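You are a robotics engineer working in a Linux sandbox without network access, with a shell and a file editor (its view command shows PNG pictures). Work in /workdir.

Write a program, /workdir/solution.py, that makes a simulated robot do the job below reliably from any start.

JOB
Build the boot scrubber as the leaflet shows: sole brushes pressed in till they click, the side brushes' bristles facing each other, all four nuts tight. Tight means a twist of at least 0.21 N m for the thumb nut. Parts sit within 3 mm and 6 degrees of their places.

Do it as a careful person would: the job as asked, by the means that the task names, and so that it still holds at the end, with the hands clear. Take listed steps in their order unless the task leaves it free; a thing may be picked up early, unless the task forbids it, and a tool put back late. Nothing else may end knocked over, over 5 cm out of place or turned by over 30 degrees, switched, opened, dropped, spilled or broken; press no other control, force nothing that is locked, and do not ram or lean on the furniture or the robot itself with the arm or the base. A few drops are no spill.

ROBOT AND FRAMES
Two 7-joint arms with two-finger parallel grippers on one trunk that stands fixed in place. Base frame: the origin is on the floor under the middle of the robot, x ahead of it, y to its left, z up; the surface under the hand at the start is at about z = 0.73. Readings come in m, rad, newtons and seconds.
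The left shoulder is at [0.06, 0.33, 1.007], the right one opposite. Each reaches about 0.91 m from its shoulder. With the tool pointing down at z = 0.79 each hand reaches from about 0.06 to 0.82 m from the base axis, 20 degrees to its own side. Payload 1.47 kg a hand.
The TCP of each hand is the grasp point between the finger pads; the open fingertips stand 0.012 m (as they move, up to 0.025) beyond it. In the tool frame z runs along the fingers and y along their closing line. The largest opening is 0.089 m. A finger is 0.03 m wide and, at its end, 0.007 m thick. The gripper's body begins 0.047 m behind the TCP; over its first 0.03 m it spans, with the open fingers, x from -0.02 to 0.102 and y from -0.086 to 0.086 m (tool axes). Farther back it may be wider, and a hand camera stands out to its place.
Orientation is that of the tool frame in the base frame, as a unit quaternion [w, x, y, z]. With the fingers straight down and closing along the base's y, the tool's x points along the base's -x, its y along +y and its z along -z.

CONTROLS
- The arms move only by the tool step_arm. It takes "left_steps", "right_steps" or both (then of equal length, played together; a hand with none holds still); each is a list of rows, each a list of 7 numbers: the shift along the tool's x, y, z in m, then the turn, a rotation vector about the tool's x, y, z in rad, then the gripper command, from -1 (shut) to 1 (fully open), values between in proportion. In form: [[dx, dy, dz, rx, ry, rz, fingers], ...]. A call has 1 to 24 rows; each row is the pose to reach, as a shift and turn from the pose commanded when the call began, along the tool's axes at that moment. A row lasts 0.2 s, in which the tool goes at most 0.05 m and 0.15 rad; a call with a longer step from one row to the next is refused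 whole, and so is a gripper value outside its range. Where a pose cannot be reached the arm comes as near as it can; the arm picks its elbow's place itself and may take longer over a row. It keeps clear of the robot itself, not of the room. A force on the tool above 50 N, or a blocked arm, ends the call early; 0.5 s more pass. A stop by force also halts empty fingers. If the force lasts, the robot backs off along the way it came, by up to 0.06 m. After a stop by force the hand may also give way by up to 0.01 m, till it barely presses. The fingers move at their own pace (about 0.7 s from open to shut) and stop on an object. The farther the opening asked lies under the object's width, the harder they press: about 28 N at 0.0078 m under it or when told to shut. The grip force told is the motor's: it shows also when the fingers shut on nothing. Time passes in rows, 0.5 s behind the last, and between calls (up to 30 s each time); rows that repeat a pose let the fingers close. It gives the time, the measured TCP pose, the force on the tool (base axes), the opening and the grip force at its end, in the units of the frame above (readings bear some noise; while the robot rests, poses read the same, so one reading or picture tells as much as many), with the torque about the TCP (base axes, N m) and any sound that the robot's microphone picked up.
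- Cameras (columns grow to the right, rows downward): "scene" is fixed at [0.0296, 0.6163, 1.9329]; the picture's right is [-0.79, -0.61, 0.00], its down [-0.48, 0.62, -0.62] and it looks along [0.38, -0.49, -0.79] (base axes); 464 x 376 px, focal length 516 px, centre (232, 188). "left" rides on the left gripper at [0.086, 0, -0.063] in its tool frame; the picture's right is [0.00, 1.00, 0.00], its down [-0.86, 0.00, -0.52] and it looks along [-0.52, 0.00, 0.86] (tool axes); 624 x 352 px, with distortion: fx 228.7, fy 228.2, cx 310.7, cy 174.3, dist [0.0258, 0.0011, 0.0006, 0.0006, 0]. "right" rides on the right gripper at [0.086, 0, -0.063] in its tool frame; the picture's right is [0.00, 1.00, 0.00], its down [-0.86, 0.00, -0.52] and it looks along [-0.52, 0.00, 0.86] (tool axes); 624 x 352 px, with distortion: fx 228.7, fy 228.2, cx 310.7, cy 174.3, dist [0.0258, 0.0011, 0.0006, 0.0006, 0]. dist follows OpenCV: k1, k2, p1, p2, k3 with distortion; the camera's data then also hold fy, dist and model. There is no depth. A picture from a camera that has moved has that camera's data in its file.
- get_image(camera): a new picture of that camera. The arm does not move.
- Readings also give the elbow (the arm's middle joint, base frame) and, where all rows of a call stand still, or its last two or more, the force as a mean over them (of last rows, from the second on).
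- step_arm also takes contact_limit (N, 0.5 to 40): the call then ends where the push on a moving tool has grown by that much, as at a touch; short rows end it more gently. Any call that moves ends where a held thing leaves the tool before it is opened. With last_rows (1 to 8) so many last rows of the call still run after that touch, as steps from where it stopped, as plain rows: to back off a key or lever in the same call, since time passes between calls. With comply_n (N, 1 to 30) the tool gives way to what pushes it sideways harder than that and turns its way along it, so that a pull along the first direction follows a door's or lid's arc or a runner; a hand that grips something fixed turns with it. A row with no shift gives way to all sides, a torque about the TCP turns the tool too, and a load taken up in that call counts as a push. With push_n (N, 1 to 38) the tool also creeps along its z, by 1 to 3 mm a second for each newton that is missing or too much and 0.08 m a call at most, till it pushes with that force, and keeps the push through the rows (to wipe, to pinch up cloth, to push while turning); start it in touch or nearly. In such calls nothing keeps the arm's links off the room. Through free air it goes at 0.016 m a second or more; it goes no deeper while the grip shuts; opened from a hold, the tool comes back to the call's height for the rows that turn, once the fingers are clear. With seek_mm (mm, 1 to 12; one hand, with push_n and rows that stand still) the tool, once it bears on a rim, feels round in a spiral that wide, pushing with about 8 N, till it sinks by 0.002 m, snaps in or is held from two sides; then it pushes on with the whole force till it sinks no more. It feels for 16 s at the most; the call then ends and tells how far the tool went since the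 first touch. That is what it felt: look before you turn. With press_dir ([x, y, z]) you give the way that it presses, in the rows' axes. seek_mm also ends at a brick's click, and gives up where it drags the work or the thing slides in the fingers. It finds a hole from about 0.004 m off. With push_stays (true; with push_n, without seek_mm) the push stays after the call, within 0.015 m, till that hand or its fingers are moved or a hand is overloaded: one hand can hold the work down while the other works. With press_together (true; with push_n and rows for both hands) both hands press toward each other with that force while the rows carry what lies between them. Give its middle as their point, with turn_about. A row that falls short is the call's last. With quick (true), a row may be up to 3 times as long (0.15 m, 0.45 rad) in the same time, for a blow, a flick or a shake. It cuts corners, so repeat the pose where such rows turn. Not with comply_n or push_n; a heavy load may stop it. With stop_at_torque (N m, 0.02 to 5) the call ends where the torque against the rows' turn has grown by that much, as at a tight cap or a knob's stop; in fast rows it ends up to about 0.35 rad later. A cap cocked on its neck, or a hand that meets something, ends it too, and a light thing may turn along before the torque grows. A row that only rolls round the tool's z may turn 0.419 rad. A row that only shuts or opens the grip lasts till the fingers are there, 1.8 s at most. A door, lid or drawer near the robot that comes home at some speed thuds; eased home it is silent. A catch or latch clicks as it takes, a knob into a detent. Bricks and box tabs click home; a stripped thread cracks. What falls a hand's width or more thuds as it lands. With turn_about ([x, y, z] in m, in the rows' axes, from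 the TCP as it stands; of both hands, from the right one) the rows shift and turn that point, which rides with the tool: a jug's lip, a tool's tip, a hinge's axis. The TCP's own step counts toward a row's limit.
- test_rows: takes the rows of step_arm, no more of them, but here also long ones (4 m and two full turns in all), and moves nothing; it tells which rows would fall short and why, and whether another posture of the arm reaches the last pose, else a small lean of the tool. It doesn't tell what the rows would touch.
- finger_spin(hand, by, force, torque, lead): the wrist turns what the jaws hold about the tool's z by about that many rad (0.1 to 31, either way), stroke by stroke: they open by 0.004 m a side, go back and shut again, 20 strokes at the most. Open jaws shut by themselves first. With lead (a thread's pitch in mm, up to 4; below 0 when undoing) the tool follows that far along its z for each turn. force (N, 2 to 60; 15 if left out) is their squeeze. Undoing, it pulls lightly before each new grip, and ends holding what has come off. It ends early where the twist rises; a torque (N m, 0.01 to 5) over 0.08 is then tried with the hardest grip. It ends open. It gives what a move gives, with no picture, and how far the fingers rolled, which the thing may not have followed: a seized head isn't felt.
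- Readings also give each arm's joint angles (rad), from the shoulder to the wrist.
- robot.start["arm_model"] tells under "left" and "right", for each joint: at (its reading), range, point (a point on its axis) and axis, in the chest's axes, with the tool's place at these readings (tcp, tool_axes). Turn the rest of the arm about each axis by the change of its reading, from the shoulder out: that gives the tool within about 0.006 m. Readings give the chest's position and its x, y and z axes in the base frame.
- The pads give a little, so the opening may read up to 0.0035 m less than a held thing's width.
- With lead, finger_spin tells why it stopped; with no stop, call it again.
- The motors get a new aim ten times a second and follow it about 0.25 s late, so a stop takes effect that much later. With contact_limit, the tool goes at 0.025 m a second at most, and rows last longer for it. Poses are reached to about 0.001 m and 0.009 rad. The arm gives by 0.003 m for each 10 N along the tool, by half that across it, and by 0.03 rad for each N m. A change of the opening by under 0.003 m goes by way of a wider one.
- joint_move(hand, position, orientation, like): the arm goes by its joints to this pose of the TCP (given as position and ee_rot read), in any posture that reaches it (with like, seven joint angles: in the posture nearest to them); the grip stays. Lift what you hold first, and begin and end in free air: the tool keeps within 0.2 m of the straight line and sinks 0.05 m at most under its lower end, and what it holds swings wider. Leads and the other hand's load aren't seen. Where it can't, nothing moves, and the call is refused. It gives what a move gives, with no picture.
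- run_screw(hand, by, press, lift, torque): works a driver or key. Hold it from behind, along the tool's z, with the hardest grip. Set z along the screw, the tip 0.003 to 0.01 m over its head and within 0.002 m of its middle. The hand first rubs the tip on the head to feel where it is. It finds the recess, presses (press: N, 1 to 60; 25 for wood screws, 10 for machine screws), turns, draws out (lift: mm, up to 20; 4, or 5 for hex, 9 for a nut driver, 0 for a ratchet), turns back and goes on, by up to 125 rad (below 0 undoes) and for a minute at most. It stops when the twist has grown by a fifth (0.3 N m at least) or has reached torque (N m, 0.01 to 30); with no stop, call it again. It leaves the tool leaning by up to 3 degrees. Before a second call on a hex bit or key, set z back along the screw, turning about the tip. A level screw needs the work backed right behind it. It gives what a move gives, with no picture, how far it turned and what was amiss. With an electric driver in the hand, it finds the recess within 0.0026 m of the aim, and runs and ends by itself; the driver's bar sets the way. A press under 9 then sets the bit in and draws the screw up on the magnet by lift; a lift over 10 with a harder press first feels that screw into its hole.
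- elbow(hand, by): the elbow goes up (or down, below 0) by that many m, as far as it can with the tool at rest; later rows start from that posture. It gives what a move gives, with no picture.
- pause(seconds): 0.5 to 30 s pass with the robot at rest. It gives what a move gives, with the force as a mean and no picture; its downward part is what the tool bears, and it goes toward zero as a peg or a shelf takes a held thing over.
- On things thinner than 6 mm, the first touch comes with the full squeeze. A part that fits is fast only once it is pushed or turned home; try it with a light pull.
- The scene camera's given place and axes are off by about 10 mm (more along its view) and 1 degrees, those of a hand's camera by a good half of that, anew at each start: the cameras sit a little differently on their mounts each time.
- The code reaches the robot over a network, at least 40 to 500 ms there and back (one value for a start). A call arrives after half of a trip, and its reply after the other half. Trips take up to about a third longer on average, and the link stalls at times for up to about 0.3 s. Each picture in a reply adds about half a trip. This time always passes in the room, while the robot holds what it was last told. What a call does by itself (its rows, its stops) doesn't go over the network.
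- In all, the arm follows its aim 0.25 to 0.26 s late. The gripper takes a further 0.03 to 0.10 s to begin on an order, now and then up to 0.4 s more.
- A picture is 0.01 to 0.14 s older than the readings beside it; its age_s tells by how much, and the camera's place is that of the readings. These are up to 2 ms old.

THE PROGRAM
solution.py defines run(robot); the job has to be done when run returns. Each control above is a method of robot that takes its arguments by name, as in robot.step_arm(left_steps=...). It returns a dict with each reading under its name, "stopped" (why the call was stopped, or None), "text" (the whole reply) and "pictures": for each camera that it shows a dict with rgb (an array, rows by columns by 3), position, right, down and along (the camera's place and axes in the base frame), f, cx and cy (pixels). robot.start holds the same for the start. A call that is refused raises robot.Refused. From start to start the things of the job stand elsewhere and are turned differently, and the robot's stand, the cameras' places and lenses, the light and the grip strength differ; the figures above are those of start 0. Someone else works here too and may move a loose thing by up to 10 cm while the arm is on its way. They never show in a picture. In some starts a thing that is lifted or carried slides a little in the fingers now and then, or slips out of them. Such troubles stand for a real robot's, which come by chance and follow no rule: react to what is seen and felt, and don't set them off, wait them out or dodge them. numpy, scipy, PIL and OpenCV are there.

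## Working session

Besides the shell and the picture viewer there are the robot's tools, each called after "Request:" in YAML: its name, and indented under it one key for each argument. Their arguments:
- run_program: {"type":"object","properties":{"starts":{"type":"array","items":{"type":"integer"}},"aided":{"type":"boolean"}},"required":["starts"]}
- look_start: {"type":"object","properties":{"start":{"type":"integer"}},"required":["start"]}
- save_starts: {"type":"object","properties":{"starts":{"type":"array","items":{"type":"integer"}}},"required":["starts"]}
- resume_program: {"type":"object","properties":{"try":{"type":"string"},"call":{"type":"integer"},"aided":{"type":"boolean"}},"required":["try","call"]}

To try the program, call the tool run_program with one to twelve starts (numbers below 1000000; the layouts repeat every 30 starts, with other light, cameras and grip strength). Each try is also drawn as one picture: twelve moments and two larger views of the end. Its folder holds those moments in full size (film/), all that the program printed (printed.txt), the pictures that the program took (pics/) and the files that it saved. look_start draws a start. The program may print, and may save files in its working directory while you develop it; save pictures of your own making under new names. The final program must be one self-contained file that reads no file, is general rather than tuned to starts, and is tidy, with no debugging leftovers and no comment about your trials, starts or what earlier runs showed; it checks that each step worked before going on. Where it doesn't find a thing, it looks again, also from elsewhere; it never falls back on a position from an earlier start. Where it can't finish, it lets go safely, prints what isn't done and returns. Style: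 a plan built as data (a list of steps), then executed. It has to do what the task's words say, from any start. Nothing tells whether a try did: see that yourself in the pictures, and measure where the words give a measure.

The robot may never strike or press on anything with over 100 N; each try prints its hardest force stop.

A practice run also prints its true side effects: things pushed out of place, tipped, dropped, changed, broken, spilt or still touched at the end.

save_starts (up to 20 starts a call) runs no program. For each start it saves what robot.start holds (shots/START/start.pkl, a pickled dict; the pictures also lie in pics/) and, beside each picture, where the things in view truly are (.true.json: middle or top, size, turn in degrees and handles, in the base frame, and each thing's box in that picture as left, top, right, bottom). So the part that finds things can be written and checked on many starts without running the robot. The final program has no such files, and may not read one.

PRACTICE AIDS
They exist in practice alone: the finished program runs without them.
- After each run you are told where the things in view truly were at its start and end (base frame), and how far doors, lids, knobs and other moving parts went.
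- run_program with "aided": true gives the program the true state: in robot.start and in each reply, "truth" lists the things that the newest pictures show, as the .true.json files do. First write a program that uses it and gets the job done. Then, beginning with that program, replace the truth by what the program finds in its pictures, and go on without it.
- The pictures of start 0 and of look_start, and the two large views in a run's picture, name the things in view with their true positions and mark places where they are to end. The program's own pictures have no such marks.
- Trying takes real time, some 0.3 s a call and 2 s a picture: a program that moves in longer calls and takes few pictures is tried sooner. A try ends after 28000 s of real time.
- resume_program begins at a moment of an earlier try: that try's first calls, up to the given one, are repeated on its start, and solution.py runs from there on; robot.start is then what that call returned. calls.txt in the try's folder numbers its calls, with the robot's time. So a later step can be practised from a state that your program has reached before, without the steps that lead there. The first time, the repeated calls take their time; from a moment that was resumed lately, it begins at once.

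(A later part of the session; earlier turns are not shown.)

```bash
cd /workdir && ls && wc src/* && cat src/s4_parts.py
```

```text
audit.py
b2.py
b3.py
b4.py
ba0.py
bench.py
build.py
cal0.pkl
cal0.py
cases
cases.py
cl.py
col0.py
core.py
crops.py
dump.py
e.py
e1.py
e2.py
e3.py
e4.py
ed.py
endt.py
f0.txt
f1.txt
fake.py
fake2.py
geo.py
hd.py
ins.py
lag.py
lib0.py
lib1.py
lk.py
looks
mk_hand.py
mkcases.py
mklooks.py
mont.py
ni.py
ni1.py
ni2.py
off.py
pic.py
pics
pl.py
pv.py
rep.py
runs
sb.py
shots
show.py
slips.py
solution.py
src
src_v1
src_v2
src_v3
src_v4
src_v5
src_v6
stalls.py
start0
states
t.py
t1.py
t10.py
t11.py
t12.py
t13.py
t14.py
t5.py
t6.py
t7.py
t8.py
t9.py
t_bar.py
t_bar2.py
t_bs.py
t_bt.py
t_c2.py
t_c3.py
t_cal.py
t_cal2.py
t_close.py
t_cover.py
t_flip.py
t_flip2.py
t_grip.py
t_hand.py
t_init.py
t_init2.py
t_init3.py
t_leaf.py
t_leaf2.py
t_leaf3.py
t_met.py
t_off.py
t_parts.py
t_pl.py
t_plan.py
t_reg.py
t_reg2.py
t_reg3.py
t_reg4.py
t_relay.py
t_roll.py
t_route.py
t_seat.py
t_side.py
t_take.py
t_top.py
t_top2.py
t_z.py
tr.py
truth.py
v
    26    215   1463 src/dev_collect.py
    29    150   1340 src/dev_drill.py
    48    303   2512 src/dev_exp.py
     4     12    130 src/dev_nospin.py
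     7     37    276 src/dev_onespin.py
    64    370   3338 src/dev_rec.py
     1      6     43 src/dev_short.py
    47    364   2670 src/dev_topple.py
   392   2054  16461 src/s1_geometry.py
   277   1721  14432 src/s2_vision.py
   229   1237  11005 src/s3_arm.py
   373   2364  18737 src/s4_parts.py
   357   2489  19569 src/s5_plan.py
   599   3374  30269 src/s6_work.py
  2453  14696 122245 total


# ------------------------------------------------------------------------ finding the parts

def is_red(rgb):
    red, green, _, total = channels(rgb)
    return ramp((red - green) / total, 0.16, 0.22) * ramp(red, 95, 125)


def is_brown(rgb):
    red, green, _, total = channels(rgb)
    return ramp((red - green) / total, 0.04, 0.08) * ramp(green, 75, 55) * ramp(red, 135, 110)


def is_black(rgb):
    red, green, blue, total = channels(rgb)
    return ramp(total, 200, 140) * ramp(np.abs(red - blue) / total, 0.12, 0.07) * ramp((green - red) / total, 0.07, 0.04)


def is_wood(rgb):
    return ramp(rgb[..., 0] - rgb[..., 2], 20, 120)


def is_white(rgb):
    red, _, blue, total = channels(rgb)
    return ramp(rgb.min(-1), 110, 150) * ramp(np.abs(red - blue) / total, 0.09, 0.05)


def is_steel(rgb):
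    total = channels(rgb)[3]
    return ramp(total, 240, 300) * ramp(np.ptp(rgb, axis=-1) / total, 0.07, 0.04)


@dataclass(eq=False)
class Sign:
    """A patch of colour that gives a part away, and the ways in which the part may rest there."""
    kind: Kind
    test: object
    patch: Solids
    spot: tuple
    height: float
    rests: list
    least: float


def rests(rolls, turns):
    return [turn(2 * np.pi * k / turns * Z) @ turn(np.radians(roll) * X) for roll in rolls for k in range(turns)]


def strip(half_length, half_width):
    return box(span(half_length), span(half_width), span(1))


SIGNS = [
    Sign(SOLE, is_brown, strip(0.057, 0.016), (0, 0, 0.029), 0.028, rests([0], 1) + rests([90], 2), 0.3),
    Sign(SOLE, is_wood, strip(0.06, 0.009), (0, 0.018, 0.009), 0.036, rests([90], 2), 0.25),
    Sign(SIDE, is_black, strip(0.085, 0.012), (0, 0.025, 0.02), 0.025, rests([0, 90], 2), 0.15),
    Sign(SIDE, is_wood, strip(0.095, 0.013), (0, 0, 0.04), 0.04, rests([0], 2), 0.1),
    Sign(SIDE, is_wood, strip(0.095, 0.02), (0, -0.013, 0.02), 0.051, rests([-90], 1) + rests([-65], 2), 0.3),
    Sign(BAR, is_white, strip(0.07, 0.003), (0, 0, 0.047), 0.047, rests([0], 1), 0.2),
    Sign(BAR, is_white, strip(0.07, 0.003), (0, 0, 0.047), 0.034, rests([35, 58], 2), 0.2),
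    Sign(BAR, is_steel, strip(0.07, 0.024), (0, 0, 0.024), 0.008, rests([90], 1) + rests([68], 2), 0.3),
    Sign(SLEEVE, is_white, cylinder(0.01, span(1)), (0, 0, 0.045), 0.045, rests([0], 1), 0.25),
    Sign(SLEEVE, is_white, strip(0.0225, 0.007), (0, 0, 0.0225), 0.016, [turn(np.pi / 2 * Y)], 0.25),
    Sign(NUT, is_red, cylinder(0.013, span(1)), (0, 0, 0.0105), 0.012, rests([0, 180], 1) + rests([25], 6) + rests([65, 90], 10), 0.15)]
# Along which lines, given by y and z, a long part has a telling colour, and what of it may hide them.
STRIPES = {SOLE: (is_brown, [(0, 0.032)], SOLE_BLOCK), SIDE: (is_black, [(0.03, 0.02)], SIDE_BLOCK),
           BAR: (is_steel, [(0, 0.0481), (0, -0.0001), (0.0031, 0.024), (-0.0031, 0.024)], BAR.solids)}
COATS = {SOLE: (is_wood, is_brown), SIDE: (is_wood, is_black), BAR: (is_steel,)}  # of each of their boxes
PERCHES = (0.0, 0.02, 0.04, 0.06, 0.08, 0.1)  # how far above the floor a part may have come to rest
# How else a long part may lie: off the middle of its sign, with one end up, or leaning to one side.
MISHAPS = ([pose(shift * X) for shift in span(0.018)] + [spin(pitch * Y) for pitch in either_way(0.12, 0.3, 0.5)[1:]]
           + [spin(roll * X) for roll in span(0.4)])
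ANYHOW = stiffness_of([0.002] * 3 + [0.05] * 3)
ON_FLOOR = stiffness_of([0.01, 0.01, 1e-6, 1e-6, 1e-6, 0.1])


@dataclass(eq=False)
class Part:
    kind: Kind
    pose: np.ndarray
    score: float = 0.0

    @property
    def middle(self):
        return carry(self.pose, self.kind.middle)

    @property
    def solids(self):
        return self.kind.solids.at(self.pose)

    @property
    def tilt(self):
        return angle(self.pose[:3, 2], Z)

    @property
    def is_toppled(self):
        return self.tilt > 0.9

    @property
    def edges(self):
        return self.kind.lying_edges if self.is_toppled else self.kind.edges

    def refit(self, views, stiffness, reaches, others):
        kind = self.kind
        frame, score, _ = fit(views, self.edges, self.pose, kind.middle, stiffness, reaches, kind.solids,
                              others.near(self.middle, 0.2))
        return Part(kind, frame, score * (0.7 + 0.3 * colour_shown(*STRIPES[kind], frame, views)) if kind in STRIPES else score)

    def sought(self, views, stiffness, others):
        """The part fitted afresh. Its long edges would match just as well if it had shifted along them."""
        ends_show = not self.kind.is_round and (self.kind is not BAR or len(views) > 2)
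        shifts = either_way(0.008, 0.016) if ends_show else [0.0]
        fits = [Part(self.kind, self.pose @ pose(shift * X)).refit(views, stiffness, (0.004, 0.003, 0.002, 0.0015), others)
                for shift in shifts]
        return max(fits, key=lambda part: part.score + 0.04 * (part is fits[0]))

    def lacks_ends(self, views, others):
        """Whether the pictures ought to show a brush's ends and do not."""
        _, score, evidence = fit(views, self.edges[np.abs(self.edges[:, 3]) < 0.7], self.pose, self.kind.middle, ANYHOW, (),
                                 self.kind.solids, others)
        return self.kind in (SOLE, SIDE) and score < 0.3 and evidence > 10


def colour_shown(test, lines, body, frame, views):
    """How well the pictures show a stripe of colour on a long part in some pose."""
    points, shares = carry(frame, [[x, y, z] for y, z in lines for x in np.linspace(-0.05, 0.05, 14)]), []
    for view in views:
        pixels, seen = view.project(points)
        seen &= ~(view.blockers + body.at(frame)).hide(view.camera[:3, 3], points)
        shares.extend(test(view.colours(pixels[None]))[0][seen])
    return ramp(np.mean(shares), 0, 0.3) if shares else 0.5


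def bluntness(view, bar, height):
    """How widely the picture smears the long edge at some height of a bar that lies flat."""
    across = np.linspace(-0.004, 0.004, 33)
    points = carry(bar.pose, [[[x, 0.003 * np.sign(bar.pose[2, 1]), height + z] for z in across]
                              for x in np.linspace(-0.06, 0.06, 60)])
    pixels, seen = view.project(points)
    seen = seen.all(1) & ~view.blockers.hide(view.camera[:3, 3], points[:, 0])
    change = np.abs(np.diff(view.colours(pixels), axis=1)).sum(2)[seen] ** 2
    return np.median(change.sum(1) / change.max(1)) if seen.any() else np.nan


def is_reversed(bar, views):
    """Whether a bar that lies flat has its chamfers along the edge that was taken for its foot."""
    return np.nansum([np.log(bluntness(view, bar, 0.0) / bluntness(view, bar, 0.048)) for view in views]) > 0.02


def floor_height(station, points):
    local = carry(inverse(station), points)
    height = np.full(local.shape[:-1], TABLE)
    for (xs, ys), level in ((BOARD_SPAN, BOARD), (PLATE_SPAN, PLATE)):
        height[(local[..., 0] > xs[0]) & (local[..., 0] < xs[1]) & (np.abs(local[..., 1]) < ys[1])] = level
    return height


def best_views(views, point, count):
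    """The nearest pictures that show a point."""
    showing = [view for view in views if view.project(point[None])[1][0]
               and not view.blockers.hide(view.camera[:3, 3], point[None])[0]]
    return sorted(showing, key=lambda view: length(view.camera[:3, 3] - point))[:count]


def likelihood(points, clues):
    """How likely a part is at some points, given the places where those of its kind were last."""
    distance = np.min([length((points - clue)[..., :2]) for clue in clues], 0) if clues else 0
    return 1 - 0.3 * ramp(distance, 0.12, 0.2)


def spots_of(sign, views, station, perch, clues):
    """Frames under the places where the sign shows best, if it stands on a perch of some height."""
    pitch, reach = 0.002, sign.patch.halves[0, 0] + 0.014
    grid = level_grid(np.eye(4), (-0.29, 0.4), span(0.62), 0, ZOOM * pitch)
    points = carry(station, grid)
    points[..., 2] = floor_height(station, points) + perch + sign.height
    yaws = [0.0] if sign.patch.rounds[0] else np.arange(36) * np.pi / 36
    inner, outer = sign.patch, sign.patch.grown(0.008)
    share = np.prod(inner.halves[0, :2]) / np.prod(outer.halves[0, :2])
    score, frame = best_match(consensus(views, points, sign.test), grid, {
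        yaw: (stencil(inner, yaw, reach, pitch) - stencil(outer, yaw, reach, pitch)) / (1 - share) for yaw in yaws})
    cells = finer(grid)
    score *= likelihood(carry(station, cells), clues) ** 2
    for _ in range(sign.kind.count + 6):
        if score.max() < sign.least:
            break
        found = frame(peak(score))
        yield shifted(station @ found, (floor_height(np.eye(4), found[:3, 3]) + perch) * Z)
        score[outer.at(found).grown(0.004).distance(cells.reshape(-1, 3)).reshape(score.shape) < 0] = 0


def coat_shown(kind, frames, views, masks):
    """For many poses of a long part, how well the pictures show the colours of its long faces."""
    normals, score = np.repeat([Y, -Y, Z, -Z], 6, 0), 1
    for frame, half, test in zip(kind.solids.frames, kind.solids.halves, COATS[kind]):
        own = carry(frame, half * (normals + np.outer(np.tile(np.linspace(-0.95, 0.95, 6), 4), X)))
        is_bare, turns = kind.solids.distance(own + 0.002 * normals) > 0, frames[:, :3, :3].swapaxes(1, 2)
        points, outward = own[is_bare] @ turns + frames[:, None, :3, 3], normals[is_bare] @ turns
        shown = count = 0
        for view in views:
            pixels, seen = view.project(points)
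            seen &= (outward * (view.camera[:3, 3] - points)).sum(2) > 0.04
            shown += (cv2.remap(masks[view, test], pixels.astype(np.float32), None, cv2.INTER_LINEAR) * seen).sum(1)
            count += seen.sum(1)
        score = score * (0.1 + shown / (count + 6))
    return score


def leaning_parts(kind, clue, views, station, others):
    """Guesses at a long part that leans steeply near a clue, from a random search by its colours."""
    views, random = best_views(views, clue, 9), np.random.default_rng(0)
    masks = {(view, test): view.mask(test, others) for view in views for test in COATS[kind]}

    def rate(guesses):
        """Poses and scores for rows of x, y, perch, yaw, pitch and roll."""
        frames, middles = np.tile(np.eye(4), (len(guesses), 1, 1)), guesses[:, :3].copy()
        frames[:, :3, :3] = Rotation.from_euler('ZYX', guesses[:, 3:]).as_matrix()
        middles[:, 2] += floor_height(station, middles) + np.abs(frames[:, 2, :3]) @ np.ptp(kind.skin, axis=0) / 2
        frames[:, :3, 3] = middles - frames[:, :3, :3] @ kind.middle
        return frames, coat_shown(kind, frames, views, masks) * (others.distance(middles) > 0.003)

    low, high = np.r_[clue[:2] - 0.14, -0.01, -np.pi, 0.25, -np.pi], np.r_[clue[:2] + 0.14, 0.05, np.pi, 1.25, np.pi]
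    guesses = random.uniform(low, high, (40, 500, 6))
    guesses = np.array([lot[rate(lot)[1].argmax()] for lot in guesses])
    for scale in np.geomspace(1, 0.1, 14):
        lots = guesses[:, None] + scale * random.normal(0, [0.015, 0.015, 0.01, 0.2, 0.15, 0.4], (40, 40, 6))
        lots[..., 2::2], lots[:, 0] = np.clip(lots[..., 2::2], low[2::2], high[2::2]), guesses
        guesses = lots[np.arange(40), rate(lots.reshape(-1, 6))[1].reshape(40, 40).argmax(1)]
    parts = []
    for part in sorted((Part(kind, *rated) for rated in zip(*rate(guesses))), key=lambda part: -part.score):
        if all(length(part.middle - other.middle) > 0.03 or angle(part.pose[:3, 1], other.pose[:3, 1]) > 0.7 for other in parts):
            parts.append(part)
    return parts[:3]


def shaken(part, views, others):
    """The best fit that random jumps from a rough guess lead to."""
    views, random, best = best_views(views, part.middle, 6), np.random.default_rng(0), Part(part.kind, part.pose)
    for jump in range(60 if views else 0):
        frame = twisted(best.pose, min(jump, 1) * random.normal(0, [0.008] * 3 + [0.13] * 3), best.middle)
        trial = Part(part.kind, frame).refit(views, ANYHOW, (0.008, 0.005, 0.005, 0.003, 0.002), others)
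        best = max(best, trial, key=lambda each: each.score)
        if best.score > 0.65:
            break
    return best.sought(views, ANYHOW, others) if views else best


def identify(sign, spot, views, station, others):
    """The part in that pose which explains the pictures of a spot best."""
    kind, views = sign.kind, best_views(views, carry(spot, sign.height * Z), 6)
    if not views:
        return Part(kind, spot)
    loose = stiffness_of([0.002, 0.002, 0.001] + [0.1 if kind.is_round else 0.02] * 3)

    def tried(rest, change=np.eye(4)):
        frame = spot @ change @ pose(rotation=rest) @ pose(-np.array(sign.spot))
        guess = Part(kind, shifted(frame, (spot[2, 3] - carry(frame, kind.skin)[:, 2].min()) * Z))
        return guess.refit(views, loose, (0.008, 0.005, 0.003), others), rest

    guesses = []
    for rest in sign.rests:
        guesses.append(tried(rest))
        if kind.is_round and guesses[-1][0].score > 0.75:
            break
    guesses.sort(key=lambda guess: -guess[0].score)
    if guesses[0][0].score < 0.15:
        return guesses[0][0]
    if not kind.is_round and guesses[0][0].score < 0.7:
        guesses += [tried(rest, change) for _, rest in guesses[:2] for change in MISHAPS]
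        guesses.sort(key=lambda guess: -guess[0].score)
    best = max((guess.refit(views, loose, (0.005, 0.003, 0.003, 0.002, 0.0015), others) for guess, _ in guesses[:3]),
               key=lambda guess: guess.score)
    if not kind.is_round:
        best = best.sought(views, stiffness_of([0.002] * 3 + [0.08, 0.03, 0.03], best.pose[:3, :3]), others)
    return settled(best, views, station, others)


def settled(part, views, station, others):
    """The part laid squarely on its floor, unless the pictures show that it leans or rests on something."""
    if part.kind is NUT and part.tilt < 0.16 and part.pose[2, 3] < floor_height(station, part.middle) - 0.0028:
        # Its knob is too low to be standing on the boss.
        part = Part(NUT, part.pose @ pose(0.021 * Z, turn(np.pi * Y))).refit(views, ON_FLOOR, (0.002,), others)
    kind, up = part.kind, part.pose[:3, 2]
    if kind.is_round:
        across = unit(np.cross(Z, up)) if abs(up[2]) < 0.995 else station[:3, 1]
        across = unit(across - up * (across @ up))
        part = Part(kind, pose(part.pose[:3, 3], np.c_[np.cross(across, up), across, up]), part.score)
    top = max((sign * axis for axis in part.pose[:3, :3].T for sign in (1, -1)), key=lambda axis: axis[2])
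    level = twisted(part.pose, np.r_[0, 0, 0, angle(top, Z) * unit(np.cross(top, Z))], part.middle)
    points = carry(level, kind.skin)
    gap = (points[:, 2] - floor_height(station, points)).min()
    if angle(top, Z) > (0.16 if kind.is_round or kind is BAR else 0.06) or gap > 0.004:
        return part
    level = Part(kind, shifted(level, -gap * (gap > -0.004) * Z)).refit(views, ON_FLOOR, (0.003, 0.002, 0.0015), others)
    return level if level.score > part.score - 0.1 else part


def confirmed(part, views, station, others):
    """A part seen earlier, fitted afresh to new pictures."""
    views = best_views(views, part.middle, 6)
    if not views:
        return Part(part.kind, part.pose)
    loose = stiffness_of([0.002, 0.002, 0.001, 0.02, 0.02, 0.02])
    return settled(part.sought(views, loose, others), views, station, others)


def overlap(first, second):
    points = np.r_[carry(second.pose, second.kind.skin), second.solids.frames[:, :3, 3]]
    return clearance(first.solids, points) < -0.003 or length(first.middle - second.middle) < 0.012


def plausibility(part, views, station, others, loose):
    """A real part cuts into nothing, rests on something and shows in several pictures."""
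    points = carry(part.pose, part.kind.skin)
    if np.mean(others.distance(points) < -0.001) > 0.09 or clearance(others, part.middle[None]) < 0:
        return 0.0
    floors = FLOORS.at(station)
    supports = floors + FITTINGS.at(station) + others + bundle(other.solids for other in loose)
    doubts = [clearance(floors, points) < -0.0035, clearance(supports, points) > 0.005,
              len(best_views(views, part.middle, 3)) < 3]
    return 0.8 ** sum(doubts)


def find_parts(kind, count, views, station, others, earlier):
    """Up to `count` parts of a kind that are not among the `others`, the best seen first.

    `earlier` lists parts of all kinds where they were last known to be.
    """
    found, clues = [], [part.middle for part in earlier if part.kind is kind]

    def taken():
        return others + bundle(part.solids for part in found if part.score > 0.6)

    def candidates():
        for perch, sign in itertools.product(PERCHES if earlier else PERCHES[:2], SIGNS):
            for spot in spots_of(sign, views, station, perch, clues) if sign.kind is kind else ():
                if clearance(taken(), carry(spot, [0.8 * sign.height * Z])) > 0:
                    yield identify(sign, spot, views, station, others)
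        for clue in clues[::-1] if kind in COATS else ():
            for guess in leaning_parts(kind, clue, views, station, taken()):
                yield shaken(guess, views, others)

    for part in candidates() if count else ():
        part.score *= likelihood(part.middle, clues) * plausibility(part, views, station, others, earlier)
        rivals = [other for other in found if overlap(other, part)]
        if part.score > max([0.4] + [rival.score for rival in rivals]):
            found = [other for other in found if other not in rivals] + [part]
        if sum(part.score > 0.6 for part in found) >= count:
            break
    return sorted(found, key=lambda part: -part.score)[:count]


def leaflet_frame(x, y, yaw):
    return pose([x, y, TABLE], turn(yaw * Z) @ turn(LEAFLET_LEAN * Y))


def find_leaflet(views, station):
    """The leaflet that stands behind the base, from the white margins of its foot and sides."""
    def margins(out):
        half = LEAFLET_WIDTH / 2
        return ([[0, y, -out] for y in np.linspace(-half, half, 14)[1:-1]]
                + [[0, y, z] for y in span(half + out) for z in np.linspace(0.02, 0.2, 8)])

    frames = np.array([station @ leaflet_frame(*place) for place in itertools.product(
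        np.arange(0.17, 0.25, 0.008), np.arange(-0.08, 0.081, 0.008), np.arange(-0.24, 0.25, 0.03))])
    points = np.array(margins(-0.006) + margins(0.006)) @ frames[:, :3, :3].swapaxes(1, 2) + frames[:, None, :3, 3]
    score = 0
    for view in views:
        pixels, seen = view.project(points)
        inside, outside = np.split(ramp(view.colours(pixels).min(-1), 90, 150), 2, axis=1)
        score = score + ((inside - outside) * np.logical_and(*np.split(seen, 2, axis=1))).sum(1)
    return LEAFLET.at(frames[score.argmax()])
```

```bash
cd /workdir && cat src/s5_plan.py
```

```text
# --------------------------------------------------------------------------------- the plan

@dataclass(eq=False)
class Step:
    text: str
    kind: Kind
    seat: np.ndarray    # the part's final pose in the station's frame
    rise: float         # how far above that it meets the walls or the studs
    past: float         # how far above it, at most, the part is past every rim on which it could catch
    proud: float = 0.0  # how far above it the part is let go, to be screwed down


def seat_at(x, y, height, yaw=0.0):
    return pose([x, y, PLATE + height], turn(yaw * Z))


def corner(x, y):
    return ('far ' if x > 0 else 'near ') + ('left' if y > 0 else 'right')


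PLAN = (
    [Step(f'sole brush in the {name} pocket', SOLE, seat_at(POCKETS[index], 0, 0, np.pi / 2), 0.008, 0.005)
     for name, index in (('far', 2), ('near', 0), ('middle', 1))]
    + [Step(f'mud bar in the {name} slot', BAR, seat_at(x, 0, 0, np.pi / 2), 0.020, 0.015)
       for name, x in zip(('near', 'far'), SLOTS)]
    + [Step(f'sleeve on the {corner(x, y)} stud', SLEEVE, seat_at(x, y, 0), 0.099, 0.07) for x, y in STUDS]
    + [Step(f'{name} side brush on its studs', SIDE, seat_at(0, y, 0.045, yaw), 0.054, 0.03)
       for name, y, yaw in (('left', 0.092, np.pi), ('right', -0.092, 0.0))]
    + [Step(f'thumb nut tight on the {corner(x, y)} stud', NUT, seat_at(x, y, 0.085), 0.014, 0.0115, 0.008)
       for x, y in STUDS])


# ----------------------------------------------------------------------------------- grasps

@dataclass(eq=False)
class Grasp:
    tool: np.ndarray  # in the part's frame
    width: float
    pitch: float
    cost: float
    is_straight: bool = False
    is_rough: bool = False  # only good for getting the part out of a bad place


def grasps_of(kind, width, height, depths, offsets, pitches, yaws=(0.0,), rolls=(0.0,)):
    """Ways to pinch a part at some height over its middle, the fingertips reaching `depth` past that point."""
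    grasps = []
    for depth, offset, pitch, yaw, roll in itertools.product(depths, offsets, pitches, yaws, rolls):
        along, aside = (0, offset) if kind.is_round else (offset, 0)
        tool = (pose(kind.middle, turn(roll * X)) @ pose([along, 0, height], downward(yaw, pitch))
                @ pose([aside, 0, depth - fingertip(width)]))
        cost = 100 * (depths[0] - depth) + (60 if kind.is_round else 20) * abs(offset) + 2 * abs(pitch)
        if kind.solids.distance(carry(tool, HAND_SKIN)).min() > 0.004:
            grasps.append(Grasp(tool, width, pitch, cost + 0.1 * (pitch < 0), pitch == 0 and aside == 0))
    return sorted(grasps, key=lambda grasp: grasp.cost)


GRASPS = {
    SOLE: grasps_of(SOLE, 0.036, -0.008, (0.008, 0.003), either_way(0.006, 0.012, 0.025), either_way(0.15, 0.3)),
    BAR: grasps_of(BAR, 0.006, 0.012, (0.010, 0.001), either_way(0.02), either_way(0.2, 0.4)),
    SLEEVE: grasps_of(SLEEVE, 0.02, 0.0165, (0.007, 0.003), either_way(0.008), either_way(0.25, 0.5, 0.8, 1.0, 1.5)),
    SIDE: grasps_of(SIDE, 0.051, 0.008, (0.010, 0.004), either_way(0.02, 0.04), either_way(0.2), (0.0, np.pi)),
    NUT: grasps_of(NUT, 0.029, 0.0025, (0.0065, 0.004), either_way(0.008),
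                   either_way(0.3, 0.6, 0.8, 1.0, 1.25, 1.5, 1.85))}
GRASPS[NUT] += grasps_of(NUT, 0.029, 0.0025, (0.0,), either_way(0.008, 0.011), either_way(2.5, 2.65)[1:])
# For the long parts when they have toppled over.
SIDEWAYS = {
    SOLE: grasps_of(SOLE, 0.04, 0.008, (0.008,), either_way(0.04), (0.0,), (0.0, np.pi), [np.pi / 2]),
    BAR: grasps_of(BAR, 0.048, 0.0, (0.005, 0.0017, 0.0), either_way(0.03, 0.04, 0.052), (0.0,), (0.0, np.pi), [np.pi / 2]),
    SIDE: grasps_of(SIDE, 0.04, -0.004, (0.008,), either_way(0.04), (0.0,), (0.0, np.pi), span(np.pi / 2))}
# Shut fingers just over a sole brush's bristles.
PRESS = Grasp(pose((0.046 + fingertip(0.0)) * Z, downward(0.0)), 0.0, 0.0, 0.0, True)
LOOK_BACK = 0.07


def alike(kind, frame):
    """The poses in which the part fills the same place."""
    count = 12 if kind.is_round else 1 if kind is SIDE else 2
    frames = [frame @ spin(2 * np.pi * k / count * Z) for k in range(count)]
    if kind is SLEEVE and abs(frame[2, 2]) < 0.7:
        frames += [each @ pose(2 * kind.middle, turn(np.pi * Y)) for each in frames]
    return frames


def attitude_of(part):
    """The way a part is set down when it is only to be moved: upright, or on its side as it lies."""
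    if not part.is_toppled:
        return np.eye(3)
    return turn(np.pi / 2 * (Y if part.kind.is_round else X * np.sign(part.pose[2, 1])))


def grasps_for(part):
    return SIDEWAYS[part.kind] if part.is_toppled and not part.kind.is_round else GRASPS[part.kind]


def pinch(points):
    """The span of some points, given from the fingertips, between the pads; and how aslant the pads bear on them."""
    points = points[(np.abs(points[:, 0]) < 0.015) & (points[:, 2] < 0.004)]
    held = points[points[:, 2] < -0.001]
    if len(held) < 20:
        return 0.0, 0.0, np.inf
    low, high = held[:, 1].min(), held[:, 1].max()
    first, second = held[held[:, 1] < low + 0.0007], held[held[:, 1] > high - 0.0007]
    stagger = length(first[:, None, ::2] - second[:, ::2]).min() / (high - low + 1e-6)
    flare = max(low - points[:, 1].min(), points[:, 1].max() - high) / 0.005
    return low, high, max(stagger, flare)


def rough_grasps(part, station):
    """Ways to pinch a part from above, however it leans."""
    kind, along, skin, grasps = part.kind, part.pose[:3, 0], part.solids.skin(0.0025), []
    yaws, offsets = heading(along) + np.arange(2) * np.pi, either_way(0.015, 0.03, 0.045)
    if kind.is_round:
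        yaws, offsets = np.r_[yaws, yaws + np.pi / 2, heading(station[:, 0]) + np.arange(8) * np.pi / 4], [0.0]
    for yaw, offset, pitch, roll, depth in itertools.product(
            yaws, offsets, either_way(0.3, 0.6), either_way(0.2), (0.0095, 0.0075, 0.0055, 0.0035, 0.0015, -0.001, -0.005)):
        tips = pose(part.middle + offset * along, downward(yaw, pitch) @ turn(roll * X)) @ pose(depth * Z)
        low, high, slant = pinch(carry(inverse(tips), skin))
        tool = inverse(part.pose) @ tips @ pose([0, (low + high) / 2, -fingertip(high - low)])
        if slant < 0.45 and kind.solids.distance(carry(tool, HAND_SKIN)).min() > 0.004:
            lean = 0.0 if kind.is_round else np.arctan(tool[0, 2] / tool[0, 0])
            cost = 1 - 100 * depth + 20 * abs(offset) + 2 * abs(pitch) + 2 * abs(lean) + 2 * abs(roll) + 3 * slant
            grasps.append(Grasp(tool, high - low, np.clip(lean, -0.7, 0.7), cost, is_rough=True))
    return sorted(grasps, key=lambda grasp: grasp.cost)


def set_down(place, grasp):
    """The poses in which a part may be let go at a place.

    It leans there if it is held roughly, and so may a nut, which topples onto its boss.
    """
    kind, pitch = place.kind, np.clip(grasp.pitch, -1.05, 1.05)
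    if not grasp.is_rough and (kind is not NUT or place.is_toppled or pitch == grasp.pitch):
        return alike(kind, place.pose)
    tool = pose(rotation=downward(heading(place.pose[:, 0]), pitch))
    frame, count = tool @ inverse(grasp.tool), 12 if kind.is_round else 2
    lowest = min(carry(frame, kind.skin)[:, 2].min(), carry(tool, finger_skin(grasp.width))[:, 2].min() - 0.002)
    frame = shifted(frame, -np.r_[carry(frame, kind.middle)[:2], lowest])
    return [pose([*place.middle[:2], BOARD], turn(2 * np.pi * k / count * Z)) @ frame for k in range(count)]


@dataclass(eq=False)
class Move:
    """An arm takes a part with a grasp and brings it to a place."""
    arm: Arm
    part: Part
    hold: np.ndarray  # the part's pose, among those alike, to which the grasp refers
    grasp: Grasp
    opening: float
    place: Part
    goal: np.ndarray  # the part's pose when it is let go
    is_final: bool
    cost: float
    onward: object = None  # the other arm's move, if that takes the part over in the air


class Planner:
    """Chooses the part, the arm and the grasp for a step, by way of a free spot if need be."""

    def __init__(self, arms, station, fixed, loose, shunned):
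        self.arms, self.station, self.fixed, self.loose = arms, station, fixed, loose
        self.floors, self.shunned, self.known = FLOORS.at(station), shunned, {}

    def obstacles(self, without=None):
        return self.fixed + TRUNK + bundle(part.solids for part in self.loose if part is not without)

    def stance(self, arm, tool, width, obstacles, away, rooms):
        """The cost of gripping at a pose and the room to leave beside each finger, or None.

        The hand must also be able to draw back by the shift `away`.
        """
        stretches = [arm.chain.stretch(frame) for frame in (tool, shifted(tool, away))]
        if min(stretches) < 0.14 or max(stretches) > 0.64 or tool[2, 2] > -0.45:
            return None
        if any(length(carry(tool, -0.2 * Z)[:2] - other.rest[:2, 3]) < 0.15 for other in self.arms if other is not arm):
            return None
        obstacles, shut = obstacles.near(tool[:3, 3], 0.32), carry(tool, finger_skin(width))
        body = carry(tool, HAND_SKIN)
        if clearance(self.floors, np.r_[shut, body]) < 0.0012:
            return None
        close = obstacles.near(tool[:3, 3], 0.13)
        free = min(clearance(obstacles, body) - 0.002, clearance(close, shut))
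        if free < 0.0015:
            return None
        best = None
        for room in rooms:
            opened = carry(tool, finger_skin(min(width + 2 * room, OPEN)))
            left = min(free, clearance(close, opened), clearance(self.floors, opened) + 0.006)
            if len(rooms) > 1:
                left = min(left, room)
            if best and left <= best[0]:
                continue
            best = left, room
            if left >= 0.008:
                break
        if best[0] < 0.0015 or clearance(obstacles, body + away) < 0.0035:
            return None
        for frame in (tool, shifted(tool, away)):
            angles = arm.chain.solve(frame, 0.12)
            if angles is None or clearance(self.fixed, arm.chain.forearm(angles)) < 0.06:
                return None
        strain = ramp(max(stretches), 0.58, 0.64) + ramp(min(stretches), 0.22, 0.14)
        mishaps = sum(other is arm and length(frame[:3, 3] - tool[:3, 3]) < 0.02
                      and length(turn_of(inverse(frame) @ tool)) < 0.7 for other, frame in self.shunned)
        return 2 * ramp(best[0], 0.008, 0.0015) ** 2 + 0.5 * strain + mishaps ** 2, best[1]

    def best_stance(self, arm, grasp, frames, obstacles, away, rooms):
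        """The cheapest stance among like poses of a part: its cost, its room and that pose."""
        def outlook(frame):
            tool = frame @ grasp.tool
            return 0.15 * (1 + tool[:2, 0] @ unit(self.station[:2, 3] - tool[:2, 3] + 1e-6))

        best = None
        for frame in sorted(frames, key=outlook):
            if best and outlook(frame) >= best[0]:
                break
            tool = frame @ grasp.tool
            shift = -LOOK_BACK * tool[:3, 2] if away is None else away
            stance = self.stance(arm, tool, grasp.width, obstacles, shift, rooms)
            if stance and (not best or stance[0] + outlook(frame) < best[0]):
                best = stance[0] + outlook(frame), stance[1], frame
        return best

    def taking(self, arm, grasp, part, lifted):
        key = arm, grasp, part
            frames = [part.pose] if grasp.is_rough else alike(part.kind, part.pose)
            self.known[key] = self.best_stance(arm, grasp, frames, self.obstacles(lifted), None,
                                               (0.012, 0.008, 0.0055, 0.004, 0.003))

    def leaving(self, arm, grasp, place, rise, lifted):
        key = arm, grasp, place, rise
            self.known[key] = self.best_stance(arm, grasp, set_down(place, grasp), self.obstacles(lifted),
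                                               (rise + 0.014) * Z, (0.003,))

    def move(self, part, place, rise, is_final, lifted, limit=np.inf, grasps=None):
        """The cheapest way to bring a part to a place in one go, or None."""
        best = None
        for grasp, arm in itertools.product(grasps or grasps_for(part), self.arms):
            if grasp.cost + 0.2 >= limit:
                break
            if is_final and part.kind is NUT and not grasp.is_straight:
                continue
            if max(length(thing.middle[:2] - arm.chain.shoulder[:2]) for thing in (part, place)) > 0.85:
                continue
            start = self.taking(arm, grasp, part, lifted)
            end = start and grasp.cost + start[0] < limit and self.leaving(arm, grasp, place, rise, lifted)
            if end and grasp.cost + start[0] + end[0] < limit:
                limit = grasp.cost + start[0] + end[0]
                best = Move(arm, part, start[2], grasp, grasp.width + 2 * start[1], place, end[2], is_final, limit)
        return best

    def meeting(self, giver, first, taker, second):
        """A pose in the air at which one arm can take a part from the other, or None."""
        reaching = carry(second.tool, np.r_[HAND_SKIN, finger_skin(second.width + 0.024)])
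        if clearance((HAND + fingers(first.width + 0.01)).at(first.tool), reaching) < 0.016:
            return None
        down, across = unit(first.tool[:3, 2] + second.tool[:3, 2]), unit(first.tool[:3, 2] - second.tool[:3, 2])
        level = np.c_[giver.side * X, -giver.side * Y, -Z] @ np.array([np.cross(across, down), across, down])
        for y, x, yaw in itertools.product(either_way(0.1), (0.5, 0.42, 0.58), either_way(0.4, 0.8)):
            frame = pose([x, y, STUD_TOP + 0.09], turn(yaw * Z) @ level) @ pose(-first.tool[:3, 3])
            if all(self.stance(arm, frame @ grasp.tool, grasp.width, self.obstacles().grown(0.015),
                               -LOOK_BACK * (frame @ grasp.tool)[:3, 2], (0.012,))
                   for arm, grasp in ((giver, first), (taker, second))):
                return frame
        return None

    def relay(self, part, seat, rise):
        """A way to right a toppled part, by handing it from one arm to the other; or None."""
        ways = [(first.cost + start[0] + second.cost + end[0], giver, first, start, taker, second, end)
                for giver, taker in itertools.permutations(self.arms)
                for first in SIDEWAYS.get(part.kind, []) if (start := self.taking(giver, first, part, part))
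                for second in GRASPS[part.kind] if (end := self.leaving(taker, second, seat, rise, part))]
        for _, giver, first, start, taker, second, end in sorted(ways, key=lambda way: way[0]):
            frame = self.meeting(giver, first, taker, second)
            if frame is not None:
                place = Part(part.kind, frame)
                onward = Move(taker, place, frame, second, second.width + 0.024, seat, end[2], True, 0.0)
                return Move(giver, part, start[2], first, first.width + 2 * start[1], place, frame, False, 0.0, onward)
        return None

    def free_spots(self, kind, attitude=np.eye(3)):
        """Places on the board for a part, those that both arms reach well coming first."""
        obstacles, spots = self.obstacles(), []
        lying = pose(rotation=attitude) @ pose(-kind.middle)
        lying = shifted(lying, -carry(lying, kind.skin)[:, 2].min() * Z)
        yaws = np.pi / 2 * np.arange(4 if kind is SIDE or attitude[2, 2] < 0.5 else 1 if kind.is_round else 2)
        for x, y, yaw in itertools.product((-0.176, -0.13, -0.07, 0.0, 0.07), np.arange(-0.39, 0.4, 0.03), yaws):
            frame = self.station @ pose([x, y, BOARD], turn(yaw * Z)) @ lying
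            points = carry(frame, kind.skin[::3])
            rim = points + 0.008 * unit((points - carry(frame, kind.middle)) * [1, 1, 0])
            if (floor_height(self.station, rim) == BOARD).all():
                room = clearance(obstacles.near(frame[:3, 3], 0.16), points)
                if room > 0.012:
                    reach = [length(frame[:2, 3] - arm.chain.shoulder[:2]) for arm in self.arms]
                    cost = max(reach) + 0.3 * ramp(room, 0.05, 0.012) + 0.3 * ramp(min(reach), 0.33, 0.23)
                    spots.append((cost, Part(kind, frame)))
        return [spot for _, spot in sorted(spots, key=lambda entry: entry[0])[:30]]

    def make_room(self, parts, seat):
        """Shifts to a free spot what lies on the seat, or one of the parts, or else one of their neighbours."""
        def gap(other, things):
            return min(clearance(thing.solids, carry(other.pose, other.kind.skin)) for thing in things)

        grazing = Planner(self.arms, self.station, self.fixed.grown(-0.004), self.loose, self.shunned)
        neighbours = sorted(self.loose, key=lambda other: gap(other, parts + [seat]))
        for part in dict.fromkeys([other for other in self.loose if gap(other, [seat]) < 0.02] + parts
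                                  + [other for other in neighbours if gap(other, parts + [seat]) < 0.07]):
            spots, rough = self.free_spots(part.kind, attitude_of(part)), rough_grasps(part, self.station)
            for (planner, grasps), spot in itertools.product(((self, None), (self, rough), (grazing, rough)), spots):
                move = planner.move(part, spot, 0.0, False, part, grasps=grasps)
                if move:
                    return move
        return None

    def shelter(self, arm):
        """A free spot for the part that an arm holds, and the part's pose when it is let go there."""
        source = arm.move.part
        for attitude in (np.eye(3), attitude_of(source)):
            for spot in sorted(self.free_spots(source.kind, attitude), key=lambda spot: length(spot.middle - arm.pose[:3, 3])):
                stance = self.leaving(arm, arm.move.grasp, spot, 0.0, None)
                if stance:
                    return spot, stance[2]
        return source, arm.move.hold

    def handiest(self, part, grasp):
        """The arm that is best placed to work on a fitted part, and the part's pose to which the grasp refers."""
        stances = [(stance[0], arm, stance[2]) for arm in self.arms
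                   for stance in [self.leaving(arm, grasp, part, LOOK_BACK, None)] if stance]
        if not stances:
            raise Setback(f'no hand can get at the {part.kind.name}')
        return min(stances, key=lambda stance: stance[0])[1:]

    def choose(self, step):
        parts = [part for part in self.loose if part.kind is step.kind]
        if not parts:
            raise Setback(f'no loose {step.kind.name} is in sight')
        seat, rise, best = Part(step.kind, shifted(self.station @ step.seat, step.proud * Z)), step.rise - step.proud, None
        for part in parts:
            best = self.move(part, seat, rise, True, part, best.cost if best else np.inf) or best
        limit = best.cost - 1.5 if best else np.inf
        for spot, part in itertools.product(self.free_spots(step.kind) if limit > 1.5 else [], parts):
            move = self.move(part, spot, 0.0, False, part, limit)
            onward = move and self.move(spot, seat, rise, True, None, limit - move.cost)
            if onward:
                best, limit = move, move.cost + onward.cost - 0.5
        for part in parts:
            best = best or self.relay(part, seat, rise)
        best = best or self.make_room(parts, seat)
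        if not best:
            raise Setback(f'no hand can get at a {step.kind.name}')
        return best
```

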